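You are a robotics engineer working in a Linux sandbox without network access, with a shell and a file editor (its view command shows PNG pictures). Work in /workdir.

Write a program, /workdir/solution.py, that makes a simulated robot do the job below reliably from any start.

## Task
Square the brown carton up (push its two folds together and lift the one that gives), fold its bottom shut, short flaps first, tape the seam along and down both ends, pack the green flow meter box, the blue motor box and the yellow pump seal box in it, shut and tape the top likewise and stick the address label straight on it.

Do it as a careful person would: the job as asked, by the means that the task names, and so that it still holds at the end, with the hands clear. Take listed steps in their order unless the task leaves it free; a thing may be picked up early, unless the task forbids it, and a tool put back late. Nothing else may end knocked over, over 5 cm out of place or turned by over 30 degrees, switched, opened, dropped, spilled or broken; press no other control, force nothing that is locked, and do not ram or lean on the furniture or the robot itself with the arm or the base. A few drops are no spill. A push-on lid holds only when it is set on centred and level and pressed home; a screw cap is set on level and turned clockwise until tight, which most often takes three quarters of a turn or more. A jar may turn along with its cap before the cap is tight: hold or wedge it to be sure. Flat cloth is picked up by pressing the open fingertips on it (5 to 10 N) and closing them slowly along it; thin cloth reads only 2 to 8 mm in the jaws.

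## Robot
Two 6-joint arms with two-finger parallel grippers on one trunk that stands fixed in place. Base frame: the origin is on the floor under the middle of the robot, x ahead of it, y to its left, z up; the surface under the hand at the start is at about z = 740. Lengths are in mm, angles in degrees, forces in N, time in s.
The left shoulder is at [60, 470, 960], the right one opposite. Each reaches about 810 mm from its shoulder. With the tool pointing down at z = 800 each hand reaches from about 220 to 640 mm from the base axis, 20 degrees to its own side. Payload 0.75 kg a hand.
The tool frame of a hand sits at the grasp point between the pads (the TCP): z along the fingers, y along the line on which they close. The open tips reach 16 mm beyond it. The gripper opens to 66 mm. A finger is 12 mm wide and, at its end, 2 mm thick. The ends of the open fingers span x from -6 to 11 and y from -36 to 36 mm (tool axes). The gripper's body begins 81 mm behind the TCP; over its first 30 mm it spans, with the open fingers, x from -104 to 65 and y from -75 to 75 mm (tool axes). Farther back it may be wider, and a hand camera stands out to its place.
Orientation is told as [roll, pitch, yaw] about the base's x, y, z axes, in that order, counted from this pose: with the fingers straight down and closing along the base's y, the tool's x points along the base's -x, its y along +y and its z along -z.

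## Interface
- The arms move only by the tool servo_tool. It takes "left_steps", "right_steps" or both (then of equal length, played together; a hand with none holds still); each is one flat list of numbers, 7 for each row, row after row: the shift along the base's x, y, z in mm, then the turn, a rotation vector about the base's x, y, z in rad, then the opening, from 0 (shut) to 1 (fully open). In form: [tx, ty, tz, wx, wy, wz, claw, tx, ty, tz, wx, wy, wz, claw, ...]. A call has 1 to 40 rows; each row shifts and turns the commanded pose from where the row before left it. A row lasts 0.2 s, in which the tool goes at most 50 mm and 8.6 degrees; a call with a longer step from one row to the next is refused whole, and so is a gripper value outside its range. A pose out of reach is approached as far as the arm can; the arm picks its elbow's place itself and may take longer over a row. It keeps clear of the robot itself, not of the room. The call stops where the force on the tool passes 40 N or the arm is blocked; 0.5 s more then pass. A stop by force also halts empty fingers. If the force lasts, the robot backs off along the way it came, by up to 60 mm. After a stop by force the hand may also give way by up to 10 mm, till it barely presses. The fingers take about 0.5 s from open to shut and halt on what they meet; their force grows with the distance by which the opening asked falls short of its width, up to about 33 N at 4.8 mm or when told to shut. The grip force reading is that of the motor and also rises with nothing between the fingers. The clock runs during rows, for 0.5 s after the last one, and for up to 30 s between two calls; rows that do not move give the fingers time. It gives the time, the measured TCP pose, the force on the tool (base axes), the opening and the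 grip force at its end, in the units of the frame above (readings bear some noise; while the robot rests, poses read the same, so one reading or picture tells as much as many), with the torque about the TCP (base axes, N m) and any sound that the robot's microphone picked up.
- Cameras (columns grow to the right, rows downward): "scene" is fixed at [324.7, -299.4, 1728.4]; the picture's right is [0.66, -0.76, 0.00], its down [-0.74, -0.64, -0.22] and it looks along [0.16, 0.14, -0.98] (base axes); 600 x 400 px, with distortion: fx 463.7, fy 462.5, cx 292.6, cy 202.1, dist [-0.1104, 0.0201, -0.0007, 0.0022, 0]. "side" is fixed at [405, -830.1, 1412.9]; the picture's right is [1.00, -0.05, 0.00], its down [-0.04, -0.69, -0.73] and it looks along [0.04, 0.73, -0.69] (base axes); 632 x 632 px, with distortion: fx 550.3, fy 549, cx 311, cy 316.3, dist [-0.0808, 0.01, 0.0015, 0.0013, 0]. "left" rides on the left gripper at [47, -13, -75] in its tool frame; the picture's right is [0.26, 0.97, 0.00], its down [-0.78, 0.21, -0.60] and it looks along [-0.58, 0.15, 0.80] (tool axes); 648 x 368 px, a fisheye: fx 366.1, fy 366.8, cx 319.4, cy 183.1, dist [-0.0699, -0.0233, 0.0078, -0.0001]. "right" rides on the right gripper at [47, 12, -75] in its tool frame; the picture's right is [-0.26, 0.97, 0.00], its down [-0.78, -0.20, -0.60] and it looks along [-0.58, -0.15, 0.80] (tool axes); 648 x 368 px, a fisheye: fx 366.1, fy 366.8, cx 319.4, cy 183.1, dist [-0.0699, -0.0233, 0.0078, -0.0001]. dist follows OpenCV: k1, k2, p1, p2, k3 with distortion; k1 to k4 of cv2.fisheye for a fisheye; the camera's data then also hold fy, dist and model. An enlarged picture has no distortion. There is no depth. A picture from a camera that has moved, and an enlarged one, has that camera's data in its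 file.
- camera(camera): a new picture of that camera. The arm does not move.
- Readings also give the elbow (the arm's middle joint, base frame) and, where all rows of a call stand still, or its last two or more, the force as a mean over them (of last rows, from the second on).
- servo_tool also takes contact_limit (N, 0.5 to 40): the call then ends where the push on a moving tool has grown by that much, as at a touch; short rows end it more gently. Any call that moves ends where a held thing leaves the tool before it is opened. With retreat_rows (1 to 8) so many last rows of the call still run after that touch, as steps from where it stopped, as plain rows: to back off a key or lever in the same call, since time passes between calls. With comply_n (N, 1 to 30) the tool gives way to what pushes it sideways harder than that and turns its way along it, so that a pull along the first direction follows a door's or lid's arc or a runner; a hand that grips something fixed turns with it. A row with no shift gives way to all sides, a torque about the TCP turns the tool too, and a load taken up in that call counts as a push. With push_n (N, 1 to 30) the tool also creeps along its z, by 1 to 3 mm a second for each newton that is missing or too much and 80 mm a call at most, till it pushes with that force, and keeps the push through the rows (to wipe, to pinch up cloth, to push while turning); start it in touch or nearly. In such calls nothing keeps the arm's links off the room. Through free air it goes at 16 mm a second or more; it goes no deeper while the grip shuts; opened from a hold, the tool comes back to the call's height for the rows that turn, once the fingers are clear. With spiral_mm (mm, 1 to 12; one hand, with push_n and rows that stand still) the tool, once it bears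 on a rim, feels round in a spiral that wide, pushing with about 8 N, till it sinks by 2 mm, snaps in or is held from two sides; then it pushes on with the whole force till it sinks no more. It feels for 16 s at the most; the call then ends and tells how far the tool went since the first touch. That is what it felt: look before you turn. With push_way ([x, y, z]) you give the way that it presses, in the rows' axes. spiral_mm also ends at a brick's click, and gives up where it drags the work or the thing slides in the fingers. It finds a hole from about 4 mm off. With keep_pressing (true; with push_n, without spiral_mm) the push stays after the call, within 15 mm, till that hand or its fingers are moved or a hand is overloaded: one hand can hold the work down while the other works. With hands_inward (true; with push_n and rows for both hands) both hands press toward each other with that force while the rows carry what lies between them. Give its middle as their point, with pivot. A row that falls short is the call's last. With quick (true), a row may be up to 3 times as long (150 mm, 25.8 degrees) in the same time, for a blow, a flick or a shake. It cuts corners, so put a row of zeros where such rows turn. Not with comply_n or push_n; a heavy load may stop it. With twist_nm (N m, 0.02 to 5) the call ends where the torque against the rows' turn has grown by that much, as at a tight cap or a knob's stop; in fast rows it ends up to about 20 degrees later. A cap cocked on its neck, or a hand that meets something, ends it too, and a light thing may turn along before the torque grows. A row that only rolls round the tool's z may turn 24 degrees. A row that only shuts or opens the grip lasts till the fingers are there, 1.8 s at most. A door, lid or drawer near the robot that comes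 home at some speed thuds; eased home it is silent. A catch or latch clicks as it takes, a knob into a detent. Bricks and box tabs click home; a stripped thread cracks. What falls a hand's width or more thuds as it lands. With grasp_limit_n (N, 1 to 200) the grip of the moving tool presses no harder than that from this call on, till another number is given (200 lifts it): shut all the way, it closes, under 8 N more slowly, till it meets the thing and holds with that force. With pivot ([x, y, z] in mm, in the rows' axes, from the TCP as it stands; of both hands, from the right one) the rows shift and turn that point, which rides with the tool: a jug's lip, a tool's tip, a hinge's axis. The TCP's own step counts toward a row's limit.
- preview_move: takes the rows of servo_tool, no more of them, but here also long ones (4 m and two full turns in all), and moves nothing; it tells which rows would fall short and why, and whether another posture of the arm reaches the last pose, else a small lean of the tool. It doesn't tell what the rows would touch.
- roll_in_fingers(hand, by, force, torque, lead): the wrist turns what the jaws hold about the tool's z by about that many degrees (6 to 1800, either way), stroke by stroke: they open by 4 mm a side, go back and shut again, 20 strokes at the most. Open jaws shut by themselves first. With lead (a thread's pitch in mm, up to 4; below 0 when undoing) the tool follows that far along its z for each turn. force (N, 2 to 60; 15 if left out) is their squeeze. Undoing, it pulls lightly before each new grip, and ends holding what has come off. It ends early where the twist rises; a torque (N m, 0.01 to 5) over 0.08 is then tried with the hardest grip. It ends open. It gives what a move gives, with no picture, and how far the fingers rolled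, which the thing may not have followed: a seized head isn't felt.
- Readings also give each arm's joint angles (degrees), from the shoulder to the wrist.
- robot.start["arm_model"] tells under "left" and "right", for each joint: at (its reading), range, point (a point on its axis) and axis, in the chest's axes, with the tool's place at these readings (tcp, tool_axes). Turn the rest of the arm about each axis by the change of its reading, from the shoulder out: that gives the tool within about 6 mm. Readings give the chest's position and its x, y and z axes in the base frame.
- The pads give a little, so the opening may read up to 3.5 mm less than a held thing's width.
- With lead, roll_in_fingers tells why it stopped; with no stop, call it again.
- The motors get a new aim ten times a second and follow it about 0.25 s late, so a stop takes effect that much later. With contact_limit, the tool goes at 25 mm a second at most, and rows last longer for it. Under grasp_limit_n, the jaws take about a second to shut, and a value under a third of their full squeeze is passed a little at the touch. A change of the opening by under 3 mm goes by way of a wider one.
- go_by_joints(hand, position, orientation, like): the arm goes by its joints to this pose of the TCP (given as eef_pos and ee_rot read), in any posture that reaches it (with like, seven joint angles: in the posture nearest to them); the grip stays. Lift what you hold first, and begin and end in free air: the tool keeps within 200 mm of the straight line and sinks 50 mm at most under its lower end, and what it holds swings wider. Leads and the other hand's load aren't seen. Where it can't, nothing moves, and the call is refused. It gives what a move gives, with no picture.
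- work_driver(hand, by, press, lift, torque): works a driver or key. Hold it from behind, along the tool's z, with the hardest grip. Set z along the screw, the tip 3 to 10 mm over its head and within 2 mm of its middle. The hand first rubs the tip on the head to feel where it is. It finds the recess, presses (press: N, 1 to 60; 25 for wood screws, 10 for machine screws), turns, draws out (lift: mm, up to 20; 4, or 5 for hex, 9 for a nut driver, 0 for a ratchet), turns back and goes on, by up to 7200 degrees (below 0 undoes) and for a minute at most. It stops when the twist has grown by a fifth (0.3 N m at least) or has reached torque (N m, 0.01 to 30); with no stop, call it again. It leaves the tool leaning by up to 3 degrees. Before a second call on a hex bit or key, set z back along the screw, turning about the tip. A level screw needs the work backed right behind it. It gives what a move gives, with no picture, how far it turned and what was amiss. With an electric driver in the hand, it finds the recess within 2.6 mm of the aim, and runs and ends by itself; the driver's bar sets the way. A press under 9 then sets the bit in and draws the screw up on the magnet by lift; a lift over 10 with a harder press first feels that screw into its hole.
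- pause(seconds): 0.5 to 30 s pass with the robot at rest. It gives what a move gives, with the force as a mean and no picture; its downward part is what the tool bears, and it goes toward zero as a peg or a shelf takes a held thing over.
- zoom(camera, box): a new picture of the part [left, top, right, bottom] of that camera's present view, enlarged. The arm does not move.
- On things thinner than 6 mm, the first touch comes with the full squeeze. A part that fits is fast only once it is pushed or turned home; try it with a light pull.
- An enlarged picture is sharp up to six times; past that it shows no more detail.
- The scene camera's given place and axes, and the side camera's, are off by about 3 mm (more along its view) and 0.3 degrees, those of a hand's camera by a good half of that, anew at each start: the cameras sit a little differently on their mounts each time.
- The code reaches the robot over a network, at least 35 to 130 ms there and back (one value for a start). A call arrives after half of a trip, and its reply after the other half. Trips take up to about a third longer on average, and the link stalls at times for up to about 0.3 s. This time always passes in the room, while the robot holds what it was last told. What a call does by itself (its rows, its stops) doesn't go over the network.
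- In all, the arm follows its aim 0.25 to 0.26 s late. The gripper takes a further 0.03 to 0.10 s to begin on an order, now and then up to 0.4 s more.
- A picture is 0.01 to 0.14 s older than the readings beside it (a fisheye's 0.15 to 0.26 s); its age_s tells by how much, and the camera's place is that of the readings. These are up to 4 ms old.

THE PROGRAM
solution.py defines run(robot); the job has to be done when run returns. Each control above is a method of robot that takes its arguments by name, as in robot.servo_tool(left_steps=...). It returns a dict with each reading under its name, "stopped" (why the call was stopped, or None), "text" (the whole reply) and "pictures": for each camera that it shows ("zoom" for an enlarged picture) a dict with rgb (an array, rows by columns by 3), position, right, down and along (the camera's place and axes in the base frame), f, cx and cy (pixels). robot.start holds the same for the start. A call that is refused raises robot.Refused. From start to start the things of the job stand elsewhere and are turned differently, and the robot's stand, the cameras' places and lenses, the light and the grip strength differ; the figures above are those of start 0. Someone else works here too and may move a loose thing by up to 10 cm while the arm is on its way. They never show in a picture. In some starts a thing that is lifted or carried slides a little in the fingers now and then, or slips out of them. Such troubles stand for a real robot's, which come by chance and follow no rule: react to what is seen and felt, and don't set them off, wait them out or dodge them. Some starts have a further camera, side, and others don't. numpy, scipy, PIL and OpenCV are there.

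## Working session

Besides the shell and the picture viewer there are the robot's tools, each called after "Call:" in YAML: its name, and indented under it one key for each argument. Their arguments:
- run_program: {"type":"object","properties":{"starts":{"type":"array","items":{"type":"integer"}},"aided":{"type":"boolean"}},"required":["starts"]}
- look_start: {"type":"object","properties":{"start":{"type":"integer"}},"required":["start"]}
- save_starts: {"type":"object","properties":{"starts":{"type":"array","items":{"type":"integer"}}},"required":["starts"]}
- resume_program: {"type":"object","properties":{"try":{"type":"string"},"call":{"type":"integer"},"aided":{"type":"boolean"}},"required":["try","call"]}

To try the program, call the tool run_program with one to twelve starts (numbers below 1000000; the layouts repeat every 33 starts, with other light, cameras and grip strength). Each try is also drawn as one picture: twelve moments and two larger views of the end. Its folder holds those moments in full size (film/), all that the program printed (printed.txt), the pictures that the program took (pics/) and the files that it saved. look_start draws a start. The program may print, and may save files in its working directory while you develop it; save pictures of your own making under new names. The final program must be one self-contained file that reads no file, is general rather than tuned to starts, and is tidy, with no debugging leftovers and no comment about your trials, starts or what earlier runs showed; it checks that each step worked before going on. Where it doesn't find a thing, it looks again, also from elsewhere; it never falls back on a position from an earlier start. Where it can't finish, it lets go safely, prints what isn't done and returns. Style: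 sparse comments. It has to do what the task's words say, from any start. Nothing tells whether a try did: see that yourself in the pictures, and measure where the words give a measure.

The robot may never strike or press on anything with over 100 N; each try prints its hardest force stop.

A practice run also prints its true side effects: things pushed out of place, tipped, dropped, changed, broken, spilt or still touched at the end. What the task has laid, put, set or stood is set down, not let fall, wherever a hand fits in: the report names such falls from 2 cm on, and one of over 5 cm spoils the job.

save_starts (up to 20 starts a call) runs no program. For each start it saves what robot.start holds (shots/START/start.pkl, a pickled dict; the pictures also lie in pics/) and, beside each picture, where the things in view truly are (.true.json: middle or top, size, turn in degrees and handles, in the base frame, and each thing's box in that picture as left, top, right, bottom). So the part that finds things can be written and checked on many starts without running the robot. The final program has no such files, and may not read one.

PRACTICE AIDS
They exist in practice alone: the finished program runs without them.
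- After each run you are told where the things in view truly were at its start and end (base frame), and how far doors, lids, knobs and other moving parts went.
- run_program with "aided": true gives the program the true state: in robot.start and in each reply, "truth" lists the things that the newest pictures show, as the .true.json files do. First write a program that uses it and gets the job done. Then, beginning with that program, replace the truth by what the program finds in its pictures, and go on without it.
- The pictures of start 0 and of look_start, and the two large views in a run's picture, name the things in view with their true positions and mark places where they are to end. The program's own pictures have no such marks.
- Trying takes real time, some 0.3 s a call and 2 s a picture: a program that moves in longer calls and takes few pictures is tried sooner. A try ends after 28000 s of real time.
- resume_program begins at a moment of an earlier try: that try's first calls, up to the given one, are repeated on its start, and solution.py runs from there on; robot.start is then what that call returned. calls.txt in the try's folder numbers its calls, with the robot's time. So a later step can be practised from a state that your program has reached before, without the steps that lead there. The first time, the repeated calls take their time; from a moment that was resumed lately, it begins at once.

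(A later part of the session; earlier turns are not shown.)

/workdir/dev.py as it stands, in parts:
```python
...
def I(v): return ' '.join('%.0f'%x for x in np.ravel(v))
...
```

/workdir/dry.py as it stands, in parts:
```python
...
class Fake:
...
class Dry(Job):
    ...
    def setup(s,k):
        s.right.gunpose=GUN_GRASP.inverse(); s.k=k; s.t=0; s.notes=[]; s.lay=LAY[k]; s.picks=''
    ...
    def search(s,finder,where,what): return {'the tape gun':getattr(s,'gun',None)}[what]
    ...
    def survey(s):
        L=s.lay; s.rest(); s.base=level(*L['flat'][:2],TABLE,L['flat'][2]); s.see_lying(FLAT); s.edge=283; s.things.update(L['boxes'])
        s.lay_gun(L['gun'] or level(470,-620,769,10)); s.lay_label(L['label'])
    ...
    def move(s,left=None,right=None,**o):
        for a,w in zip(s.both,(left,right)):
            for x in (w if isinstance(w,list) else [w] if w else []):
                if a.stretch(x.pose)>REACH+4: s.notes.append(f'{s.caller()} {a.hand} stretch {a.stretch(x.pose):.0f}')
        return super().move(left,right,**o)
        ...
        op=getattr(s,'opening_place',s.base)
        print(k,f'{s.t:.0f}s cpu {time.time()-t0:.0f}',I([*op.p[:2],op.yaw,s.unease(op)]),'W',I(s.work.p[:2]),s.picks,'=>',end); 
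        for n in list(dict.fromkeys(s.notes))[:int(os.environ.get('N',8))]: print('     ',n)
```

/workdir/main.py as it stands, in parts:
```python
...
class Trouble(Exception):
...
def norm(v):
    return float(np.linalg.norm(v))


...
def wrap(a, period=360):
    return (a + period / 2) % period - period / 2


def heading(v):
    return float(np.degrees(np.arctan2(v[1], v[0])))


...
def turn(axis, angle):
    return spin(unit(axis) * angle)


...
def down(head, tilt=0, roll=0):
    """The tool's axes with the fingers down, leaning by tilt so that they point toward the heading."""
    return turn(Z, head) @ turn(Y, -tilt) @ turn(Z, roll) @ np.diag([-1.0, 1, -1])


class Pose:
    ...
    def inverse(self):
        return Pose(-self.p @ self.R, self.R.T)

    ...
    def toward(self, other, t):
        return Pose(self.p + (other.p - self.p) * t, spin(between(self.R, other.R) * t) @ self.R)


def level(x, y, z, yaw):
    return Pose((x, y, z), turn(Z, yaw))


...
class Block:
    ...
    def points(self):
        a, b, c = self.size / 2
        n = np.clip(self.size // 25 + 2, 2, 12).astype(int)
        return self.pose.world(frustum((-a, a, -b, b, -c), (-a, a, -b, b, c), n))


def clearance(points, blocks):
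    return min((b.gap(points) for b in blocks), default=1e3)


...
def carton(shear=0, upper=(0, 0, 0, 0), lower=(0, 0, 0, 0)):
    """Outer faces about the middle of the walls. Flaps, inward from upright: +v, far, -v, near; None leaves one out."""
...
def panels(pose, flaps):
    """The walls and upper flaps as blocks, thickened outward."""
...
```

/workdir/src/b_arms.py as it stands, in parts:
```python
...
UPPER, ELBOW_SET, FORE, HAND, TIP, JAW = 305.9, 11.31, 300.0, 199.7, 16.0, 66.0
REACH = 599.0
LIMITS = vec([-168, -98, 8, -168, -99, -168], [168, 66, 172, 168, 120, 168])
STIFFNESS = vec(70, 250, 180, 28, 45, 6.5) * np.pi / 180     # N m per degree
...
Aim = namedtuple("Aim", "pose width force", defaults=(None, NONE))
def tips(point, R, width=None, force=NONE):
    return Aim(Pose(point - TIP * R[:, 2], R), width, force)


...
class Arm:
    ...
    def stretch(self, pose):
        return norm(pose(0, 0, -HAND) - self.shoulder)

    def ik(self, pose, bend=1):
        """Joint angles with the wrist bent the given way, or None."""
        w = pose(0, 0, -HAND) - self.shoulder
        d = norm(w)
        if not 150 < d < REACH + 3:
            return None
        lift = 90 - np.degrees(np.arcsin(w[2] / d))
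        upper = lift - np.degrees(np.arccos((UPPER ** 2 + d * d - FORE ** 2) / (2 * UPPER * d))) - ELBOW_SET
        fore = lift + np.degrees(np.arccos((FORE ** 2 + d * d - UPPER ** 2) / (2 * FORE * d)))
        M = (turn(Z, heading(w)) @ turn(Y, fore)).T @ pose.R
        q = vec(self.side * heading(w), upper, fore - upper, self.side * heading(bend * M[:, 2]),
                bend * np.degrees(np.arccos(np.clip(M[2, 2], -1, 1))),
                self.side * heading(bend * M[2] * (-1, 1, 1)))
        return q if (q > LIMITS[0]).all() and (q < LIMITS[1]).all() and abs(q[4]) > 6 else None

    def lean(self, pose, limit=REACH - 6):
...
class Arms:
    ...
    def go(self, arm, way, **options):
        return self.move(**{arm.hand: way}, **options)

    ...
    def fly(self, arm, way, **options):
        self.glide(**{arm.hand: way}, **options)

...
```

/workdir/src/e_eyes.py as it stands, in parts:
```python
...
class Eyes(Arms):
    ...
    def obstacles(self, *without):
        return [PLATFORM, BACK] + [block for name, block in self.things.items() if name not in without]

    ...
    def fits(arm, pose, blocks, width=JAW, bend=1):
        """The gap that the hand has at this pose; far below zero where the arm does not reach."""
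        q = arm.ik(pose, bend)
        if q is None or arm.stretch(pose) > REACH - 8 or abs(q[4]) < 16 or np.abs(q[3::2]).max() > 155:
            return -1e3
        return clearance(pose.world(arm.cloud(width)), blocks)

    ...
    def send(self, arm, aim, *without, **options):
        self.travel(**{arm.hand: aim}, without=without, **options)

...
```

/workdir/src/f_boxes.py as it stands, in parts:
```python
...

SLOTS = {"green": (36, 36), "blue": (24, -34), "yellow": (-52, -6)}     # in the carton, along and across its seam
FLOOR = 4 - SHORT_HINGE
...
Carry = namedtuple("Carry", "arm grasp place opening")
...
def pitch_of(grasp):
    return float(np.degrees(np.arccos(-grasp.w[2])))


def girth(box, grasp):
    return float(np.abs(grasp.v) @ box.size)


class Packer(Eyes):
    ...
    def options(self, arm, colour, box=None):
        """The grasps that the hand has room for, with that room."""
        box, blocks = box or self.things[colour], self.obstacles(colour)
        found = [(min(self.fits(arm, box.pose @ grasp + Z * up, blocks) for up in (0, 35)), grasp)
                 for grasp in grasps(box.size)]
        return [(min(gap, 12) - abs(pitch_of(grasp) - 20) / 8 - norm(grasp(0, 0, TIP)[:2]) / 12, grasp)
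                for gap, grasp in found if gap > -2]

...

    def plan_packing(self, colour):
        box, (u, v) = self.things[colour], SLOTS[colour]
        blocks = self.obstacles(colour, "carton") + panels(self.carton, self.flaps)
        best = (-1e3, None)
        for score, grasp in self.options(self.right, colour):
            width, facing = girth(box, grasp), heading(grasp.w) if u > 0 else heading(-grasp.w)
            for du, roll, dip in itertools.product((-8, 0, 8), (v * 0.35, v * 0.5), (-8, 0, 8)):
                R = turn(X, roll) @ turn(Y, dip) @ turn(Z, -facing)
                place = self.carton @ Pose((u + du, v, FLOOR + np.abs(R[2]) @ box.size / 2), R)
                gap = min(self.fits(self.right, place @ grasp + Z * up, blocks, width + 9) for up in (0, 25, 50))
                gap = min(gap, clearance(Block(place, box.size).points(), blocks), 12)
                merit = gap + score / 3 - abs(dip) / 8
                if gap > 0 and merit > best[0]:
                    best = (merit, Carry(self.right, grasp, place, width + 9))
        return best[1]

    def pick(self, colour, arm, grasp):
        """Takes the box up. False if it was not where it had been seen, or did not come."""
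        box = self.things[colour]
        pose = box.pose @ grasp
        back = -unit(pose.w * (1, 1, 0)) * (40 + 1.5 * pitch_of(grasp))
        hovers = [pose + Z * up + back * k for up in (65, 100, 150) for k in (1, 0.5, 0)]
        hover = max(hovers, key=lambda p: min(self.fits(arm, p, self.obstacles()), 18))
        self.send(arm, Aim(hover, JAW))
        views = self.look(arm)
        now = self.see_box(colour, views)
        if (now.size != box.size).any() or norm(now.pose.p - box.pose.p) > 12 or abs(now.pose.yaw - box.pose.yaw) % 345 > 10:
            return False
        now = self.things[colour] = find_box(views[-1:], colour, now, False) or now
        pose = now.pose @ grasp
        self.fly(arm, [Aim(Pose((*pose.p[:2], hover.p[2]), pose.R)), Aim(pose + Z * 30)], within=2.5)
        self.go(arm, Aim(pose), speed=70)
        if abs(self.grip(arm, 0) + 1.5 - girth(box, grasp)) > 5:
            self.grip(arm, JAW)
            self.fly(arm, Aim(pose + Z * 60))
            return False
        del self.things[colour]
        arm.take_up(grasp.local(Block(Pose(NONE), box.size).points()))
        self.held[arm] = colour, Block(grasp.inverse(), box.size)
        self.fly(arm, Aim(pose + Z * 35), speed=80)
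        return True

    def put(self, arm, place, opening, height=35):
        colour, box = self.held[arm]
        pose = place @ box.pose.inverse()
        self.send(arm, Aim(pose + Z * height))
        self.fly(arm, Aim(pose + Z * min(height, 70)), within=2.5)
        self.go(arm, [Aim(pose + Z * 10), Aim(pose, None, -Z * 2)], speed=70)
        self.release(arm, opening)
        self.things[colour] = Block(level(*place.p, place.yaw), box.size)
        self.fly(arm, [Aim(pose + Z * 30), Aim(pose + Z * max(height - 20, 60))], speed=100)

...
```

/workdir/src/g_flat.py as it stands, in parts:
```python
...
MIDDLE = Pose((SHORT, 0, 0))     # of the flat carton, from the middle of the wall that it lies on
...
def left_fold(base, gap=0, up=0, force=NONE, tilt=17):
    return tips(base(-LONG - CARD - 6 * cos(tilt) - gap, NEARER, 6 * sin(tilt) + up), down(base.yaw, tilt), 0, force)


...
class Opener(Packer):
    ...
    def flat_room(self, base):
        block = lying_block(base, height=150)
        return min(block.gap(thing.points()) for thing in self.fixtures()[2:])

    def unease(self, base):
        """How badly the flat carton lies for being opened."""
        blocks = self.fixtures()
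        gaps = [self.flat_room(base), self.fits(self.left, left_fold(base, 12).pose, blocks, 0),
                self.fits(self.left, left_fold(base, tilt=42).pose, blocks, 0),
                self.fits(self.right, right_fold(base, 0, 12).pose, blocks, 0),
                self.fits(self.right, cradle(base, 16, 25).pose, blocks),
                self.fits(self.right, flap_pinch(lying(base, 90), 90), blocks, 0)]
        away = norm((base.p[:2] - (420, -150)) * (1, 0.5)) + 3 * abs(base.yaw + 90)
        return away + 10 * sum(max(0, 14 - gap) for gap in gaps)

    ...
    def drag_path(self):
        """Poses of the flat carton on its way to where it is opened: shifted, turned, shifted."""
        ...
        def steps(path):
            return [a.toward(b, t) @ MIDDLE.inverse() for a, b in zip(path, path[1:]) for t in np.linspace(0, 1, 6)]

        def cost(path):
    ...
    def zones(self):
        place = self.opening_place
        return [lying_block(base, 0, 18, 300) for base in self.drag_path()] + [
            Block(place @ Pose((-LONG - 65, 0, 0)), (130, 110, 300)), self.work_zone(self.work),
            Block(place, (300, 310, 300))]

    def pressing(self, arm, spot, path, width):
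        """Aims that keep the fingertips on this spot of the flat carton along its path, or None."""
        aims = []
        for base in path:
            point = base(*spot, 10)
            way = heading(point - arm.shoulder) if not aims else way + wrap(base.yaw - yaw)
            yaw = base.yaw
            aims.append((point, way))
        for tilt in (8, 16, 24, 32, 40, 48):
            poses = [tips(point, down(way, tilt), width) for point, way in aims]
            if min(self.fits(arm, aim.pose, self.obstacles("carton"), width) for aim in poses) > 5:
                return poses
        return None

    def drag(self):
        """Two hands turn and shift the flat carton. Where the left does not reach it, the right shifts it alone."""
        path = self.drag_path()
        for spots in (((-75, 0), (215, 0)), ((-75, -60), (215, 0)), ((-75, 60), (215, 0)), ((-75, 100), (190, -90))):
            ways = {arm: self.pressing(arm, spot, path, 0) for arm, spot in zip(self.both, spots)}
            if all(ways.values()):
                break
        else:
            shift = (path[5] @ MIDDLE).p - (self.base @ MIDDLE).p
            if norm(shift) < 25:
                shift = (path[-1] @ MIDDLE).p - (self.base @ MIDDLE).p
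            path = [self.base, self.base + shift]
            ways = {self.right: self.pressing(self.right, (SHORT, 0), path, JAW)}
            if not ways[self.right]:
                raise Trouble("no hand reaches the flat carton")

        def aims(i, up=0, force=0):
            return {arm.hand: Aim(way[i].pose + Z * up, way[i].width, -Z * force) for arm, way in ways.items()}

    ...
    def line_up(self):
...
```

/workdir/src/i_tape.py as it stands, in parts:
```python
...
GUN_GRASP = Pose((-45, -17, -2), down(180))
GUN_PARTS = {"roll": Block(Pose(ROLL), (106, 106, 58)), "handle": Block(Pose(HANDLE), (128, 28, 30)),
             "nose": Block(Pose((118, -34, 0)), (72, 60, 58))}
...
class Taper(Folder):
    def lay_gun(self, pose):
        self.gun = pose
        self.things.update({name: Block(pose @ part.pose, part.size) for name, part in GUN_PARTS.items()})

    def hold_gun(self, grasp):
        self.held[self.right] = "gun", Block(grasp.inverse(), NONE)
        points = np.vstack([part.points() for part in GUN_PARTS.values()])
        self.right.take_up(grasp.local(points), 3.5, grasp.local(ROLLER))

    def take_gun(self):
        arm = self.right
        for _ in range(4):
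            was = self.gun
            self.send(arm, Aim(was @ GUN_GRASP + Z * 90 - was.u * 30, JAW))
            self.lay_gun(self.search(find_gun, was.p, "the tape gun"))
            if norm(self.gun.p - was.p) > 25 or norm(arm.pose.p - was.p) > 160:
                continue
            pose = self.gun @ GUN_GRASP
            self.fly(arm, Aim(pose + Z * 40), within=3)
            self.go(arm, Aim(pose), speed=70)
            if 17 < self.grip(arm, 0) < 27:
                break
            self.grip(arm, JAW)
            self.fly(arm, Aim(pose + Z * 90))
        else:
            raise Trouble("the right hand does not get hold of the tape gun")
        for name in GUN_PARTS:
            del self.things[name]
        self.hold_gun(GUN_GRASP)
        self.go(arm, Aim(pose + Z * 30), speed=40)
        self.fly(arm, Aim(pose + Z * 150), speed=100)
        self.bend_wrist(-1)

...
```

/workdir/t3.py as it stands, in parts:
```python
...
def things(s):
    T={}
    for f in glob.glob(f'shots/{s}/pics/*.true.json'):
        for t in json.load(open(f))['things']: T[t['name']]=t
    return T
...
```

```bash
cd /workdir; python3 - <<'E'
p='src/b_arms.py'; s=open(p).read()
s=s.replace("LIMITS = vec([-168, -98, 8, -168, -99, -168], [168, 66, 172, 168, 120, 168])","LIMITS = vec([-172, -101, 6, -172, -102, -172], [172, 68, 174, 172, 123, 172])")
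s=s.replace("""        return q if (q > LIMITS[0]).all() and (q < LIMITS[1]).all() and abs(q[4]) > 6 else None
""","""        return q if self.slack(q) > 0 else None

    def slack(self, q):
        \"\"\"How far the joints are from their ends and the wrist from straight.\"\"\"
        read = q - self.error[:6]
        return min((read - LIMITS[0]).min(), (LIMITS[1] - read).min(), read[4] * np.sign(q[4]) - 5)
""")
open(p,'w').write(s)
p='src/e_eyes.py'; s=open(p).read()
s=s.replace("or abs(q[4]) < 16 or np.abs(q[3::2]).max() > 155:","or abs(q[4]) < 15 or arm.slack(q) < 3:")
open(p,'w').write(s)
p='src/f_boxes.py'; s=open(p).read()
s=s.replace('{"green": (36, 36), "blue": (24, -34), "yellow": (-52, -6)}','{"green": (48, 41), "blue": (-34, 41), "yellow": (38, -41)}')
old=s[s.index("    def plan_packing("):s.index("    def pick(")]
new='''    def plan_packing(self, colour):
        box, (u, v) = self.things[colour], SLOTS[colour]
        blocks = self.obstacles(colour, "carton")[2:] + panels(self.carton, self.flaps)
        best = (-1e3, None)
        for score, grasp in self.options(self.right, colour):
            opening, facing = girth(box, grasp) + 9, heading(grasp.w * np.sign(u))
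            for du, dv, roll, lean in itertools.product((-6, 0, 6), (-5, 0, 5), (14, 20), (22, 26, 30)):
                dip = (pitch_of(grasp) - lean) * np.sign(u)
                if abs(dip) > 13:
                    continue
                R = turn(X, roll * np.sign(v)) @ turn(Y, dip) @ turn(Z, -facing)
                place = self.carton @ Pose((u + du, v + dv, FLOOR + np.abs(R[2]) @ box.size / 2), R)
                gap = min(self.fits(self.right, place @ grasp + Z * up, blocks, opening) for up in (0, 30))
                gap = min(gap, clearance(Block(place, box.size).points(), blocks), 9)
                merit = gap + score / 3 - abs(dip) / 6 + dv * np.sign(v) / 4
                if gap > -4 and merit > best[0]:
                    best = (merit, Carry(self.right, grasp, place, opening))
        return best[1]

'''
s=s.replace(old,new)
s=s.replace("""        self.things[colour] = Block(level(*place.p, place.yaw), box.size)
""","""        self.things[colour] = Block(level(*place.p[:2], box.size[2] / 2 + TABLE + 7 * (height > 50), place.yaw), box.size)
""")
open(p,'w').write(s)
p='src/g_flat.py'; s=open(p).read()
s=s.replace("self.fits(self.left, left_fold(base, 12).pose, blocks, 0),","self.fits(self.left, left_fold(base, -8).pose, blocks, 0),\n                self.fits(self.left, left_fold(base, 14).pose, blocks, 0),")
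old=s[s.index("    def pressing("):s.index("        def aims(i, up=0")]
new='''    def pressing(self, arm, spot, path, width):
        """Aims that keep the fingertips on this spot of the flat carton, as far along its path as the hand gets."""
        best = []
        for tilt, swing in ((8, 0), (16, 0), (24, 0), (32, 0), (32, 25), (42, 30), (42, -30), (52, 35), (52, -35)):
            aims = []
            for point in (base(*spot, 10) for base in path):
                aim = tips(point, down(heading(point - arm.shoulder) + swing * arm.side, tilt), width)
                if min(self.fits(arm, aim.pose + Z * up, self.obstacles("carton"), width) for up in (0, 45)) < 5:
                    break
                aims.append(aim)
            best = max(best, aims, key=len)
        return best

    def drag(self):
        """Two hands turn and shift the flat carton. Where the left does not reach it, the right shifts it alone."""
        path = self.drag_path()
        ways = {self.left: max((self.pressing(self.left, (-75, v), path, 0) for v in (0, 50, -50, 100)), key=len),
                self.right: self.pressing(self.right, (205, 0), path, 0)}
        path = path[:min(map(len, ways.values()))]
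        if len(path) < 3:
            shift = (self.opening_place @ MIDDLE).p - (self.base @ MIDDLE).p
            path = [self.base + shift * t for t in np.linspace(0, 1, 9)]
            path = list(itertools.takewhile(lambda b: self.flat_room(b) > min(5, self.flat_room(self.base) - 1), path))
            ways = {self.right: self.pressing(self.right, (SHORT, 0), path, JAW)}
            path = path[:len(ways[self.right])]
            if len(path) < 2:
                raise Trouble("no hand can shift the flat carton")
        ways = {arm: way[:len(path)] for arm, way in ways.items()}

'''
s=s.replace(old,new)
s=s.replace("""            return [a.toward(b, t) @ MIDDLE.inverse() for a, b in zip(path, path[1:]) for t in np.linspace(0, 1, 6)]
""","""            poses = path[:1]
            for a, b in zip(path, path[1:]):
                n = int(max(norm(b.p - a.p) / 25, abs(wrap(b.yaw - a.yaw)) / 8)) + 1
                poses += [a.toward(b, t) for t in np.arange(1, n + 1) / n]
            return [pose @ MIDDLE.inverse() for pose in poses]
""")
s=s.replace("        if len(path) < 3:\n            shift","        if len(path) < min(3, len(self.drag_path())):\n            shift")
open(p,'w').write(s)
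p='src/i_tape.py'; s=open(p).read()
old=s[s.index("    def take_gun("):s.index("            if 17 < self.grip")]
new='''    def gun_grasp(self):
        """At the handle, twisted a little where the wrist would be at its end; the jaws then turn the gun."""
        poses = [self.gun @ GUN_GRASP @ level(0, 0, 0, twist) for twist in (0, 4, -4, 8, -8, 12, -12, 16, -16)]
        for pose in poses:
            q = self.right.ik(pose)
            if q is not None and self.right.slack(q) > 4:
                return pose
        raise Trouble("the right hand does not reach the tape gun")

    def take_gun(self):
        arm = self.right
        for _ in range(4):
            was = self.gun
            self.send(arm, Aim(self.gun_grasp() + Z * 90, JAW))
            self.lay_gun(self.search(find_gun, was.p, "the tape gun"))
            if norm(self.gun.p - was.p) > 25 or norm(arm.pose.p - was.p) > 160:
                continue
            pose = self.gun_grasp()
            self.send(arm, Aim(pose + Z * 50), *GUN_PARTS)
            self.fly(arm, Aim(pose + Z * 40), within=3)
            self.go(arm, Aim(pose), speed=70)
'''
s=s.replace(old,new)
s=s.replace("""        self.hold_gun(GUN_GRASP)
        self.go(arm""","""        self.gun = pose @ GUN_GRASP.inverse()
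        self.hold_gun(GUN_GRASP)
        self.go(arm""")
open(p,'w').write(s)
p='dry.py'; s=open(p).read()
s=s.replace("if a.stretch(x.pose)>REACH+4","if a.stretch(x.pose)>REACH+10")
s=s.replace("print(k,f'{s.t:.0f}s cpu {time.time()-t0:.0f}',I([*op.p[:2],op.yaw,s.unease(op)]),'W',I(s.work.p[:2]),s.picks,'=>',end); ","print(k,f'{s.t:.0f}s',I([*op.p[:2],op.yaw,s.unease(op)]),s.picks[:150],'=>',end); ")
open(p,'w').write(s)
E
./mk; cat > t7.py <<'E'
from dry import *
for k in map(int,sys.argv[1:]):
    s=Dry(Fake(k)); s.setup(k); s.survey()
    try: s.line_up()
    except Trouble as e: print(k,e,s.picks)
    else: print(k,'ok',s.picks); continue
    Zs=s.zones()
    for c in BOXES:
        b=s.things[c]; print('  ',c,I([*b.pose.p[:2],b.pose.yaw]),[round(z.gap(b.points())) for z in Zs[-4:]],[[(round(x),round(pitch_of(g))) for x,g in s.options(a,c)][:4] for a in s.both])
E
./py t7.py 0 3 6 12 26
```

```text
0 the boxes stay in the way  Lg30>431,152 Lg30>431,152 Ly22>323,242
   green 431 152 -101 [124, 16, 72, 101] [[(2, 6), (0, 6), (-2, 6), (1, 14)], [(0, 38), (-1, 46), (-2, 46)]]
   yellow 323 242 70 [221, 117, 136, 198] [[(10, 6), (9, 6), (11, 14), (10, 14)], []]
   blue 574 -26 -4 [-23, 72, 9, -28] [[], []]
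3 the boxes stay in the way  Lg22>323,260 Lb22>431,170
   green 323 260 70 [210, 139, 136, 186] [[(10, 6), (9, 6), (8, 6), (11, 14)], []]
   yellow 555 5 -178 [16, 9, 9, -7] [[], []]
   blue 431 170 80 [166, 57, 100, 142] [[(-2, 6), (-2, 14), (-2, 22), (-3, 30)], []]
6 the boxes stay in the way  Ly22>449,134 Lg22>341,260
   green 341 260 69 [231, 123, 135, 207] [[(10, 6), (9, 6), (8, 6), (11, 14)], []]
   yellow 449 134 -123 [112, 3, 71, 88] [[(1, 6), (0, 6), (-2, 14), (-3, 14)], [(9, 38), (9, 46)]]
   blue 580 19 104 [12, 75, 40, -11] [[], []]
12 the boxes stay in the way  Lb22>323,242
   green 399 323 -173 [195, 103, 222, 172] [[(10, 6), (9, 6), (8, 6), (11, 14)], []]
   yellow 613 98 -163 [8, 65, 115, -11] [[], []]
   blue 323 242 70 [110, 70, 138, 87] [[(10, 6), (11, 14), (12, 22), (11, 30)], []]
26 the boxes stay in the way  Lb22>449,188 Lg22>359,260
   green 359 260 68 [235, 126, 137, 211] [[(10, 6), (9, 6), (8, 6), (11, 14)], []]
   yellow 551 -66 142 [-51, 56, -43, -56] [[], []]
   blue 449 188 59 [166, 67, 131, 143] [[(10, 6), (11, 14), (12, 22), (5, 30)], []]
```

```bash
cd /workdir; ls; wc -l src/*.py; cat mk
```

```text
__pycache__
dev.py
dry.py
eng.py
ex.py
exp_gun.py
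exp_long.py
exp_overbend.py
exp_pop.py
fitk.py
lay.pkl
lib.py
log.pkl
main.py
mk
mklay.py
pics
py
rl
runs
sh.py
shots
solution.py
src
st
start0
stats.py
t1.py
t2.py
t3.py
t4.py
t5.py
t6.py
t7.py
tab.py
v
  142 src/a_geometry.py
  262 src/b_arms.py
  176 src/c_sight.py
  148 src/d_things.py
  158 src/e_eyes.py
  180 src/f_boxes.py
  266 src/g_flat.py
  180 src/h_flaps.py
  146 src/i_tape.py
   68 src/j_job.py
 1726 total
#!/bin/bash
cd /workdir; cat src/*.py > main.py; python3 -m pyflakes main.py 2>/dev/null || python3 -c "import ast;ast.parse(open('main.py').read())"
```

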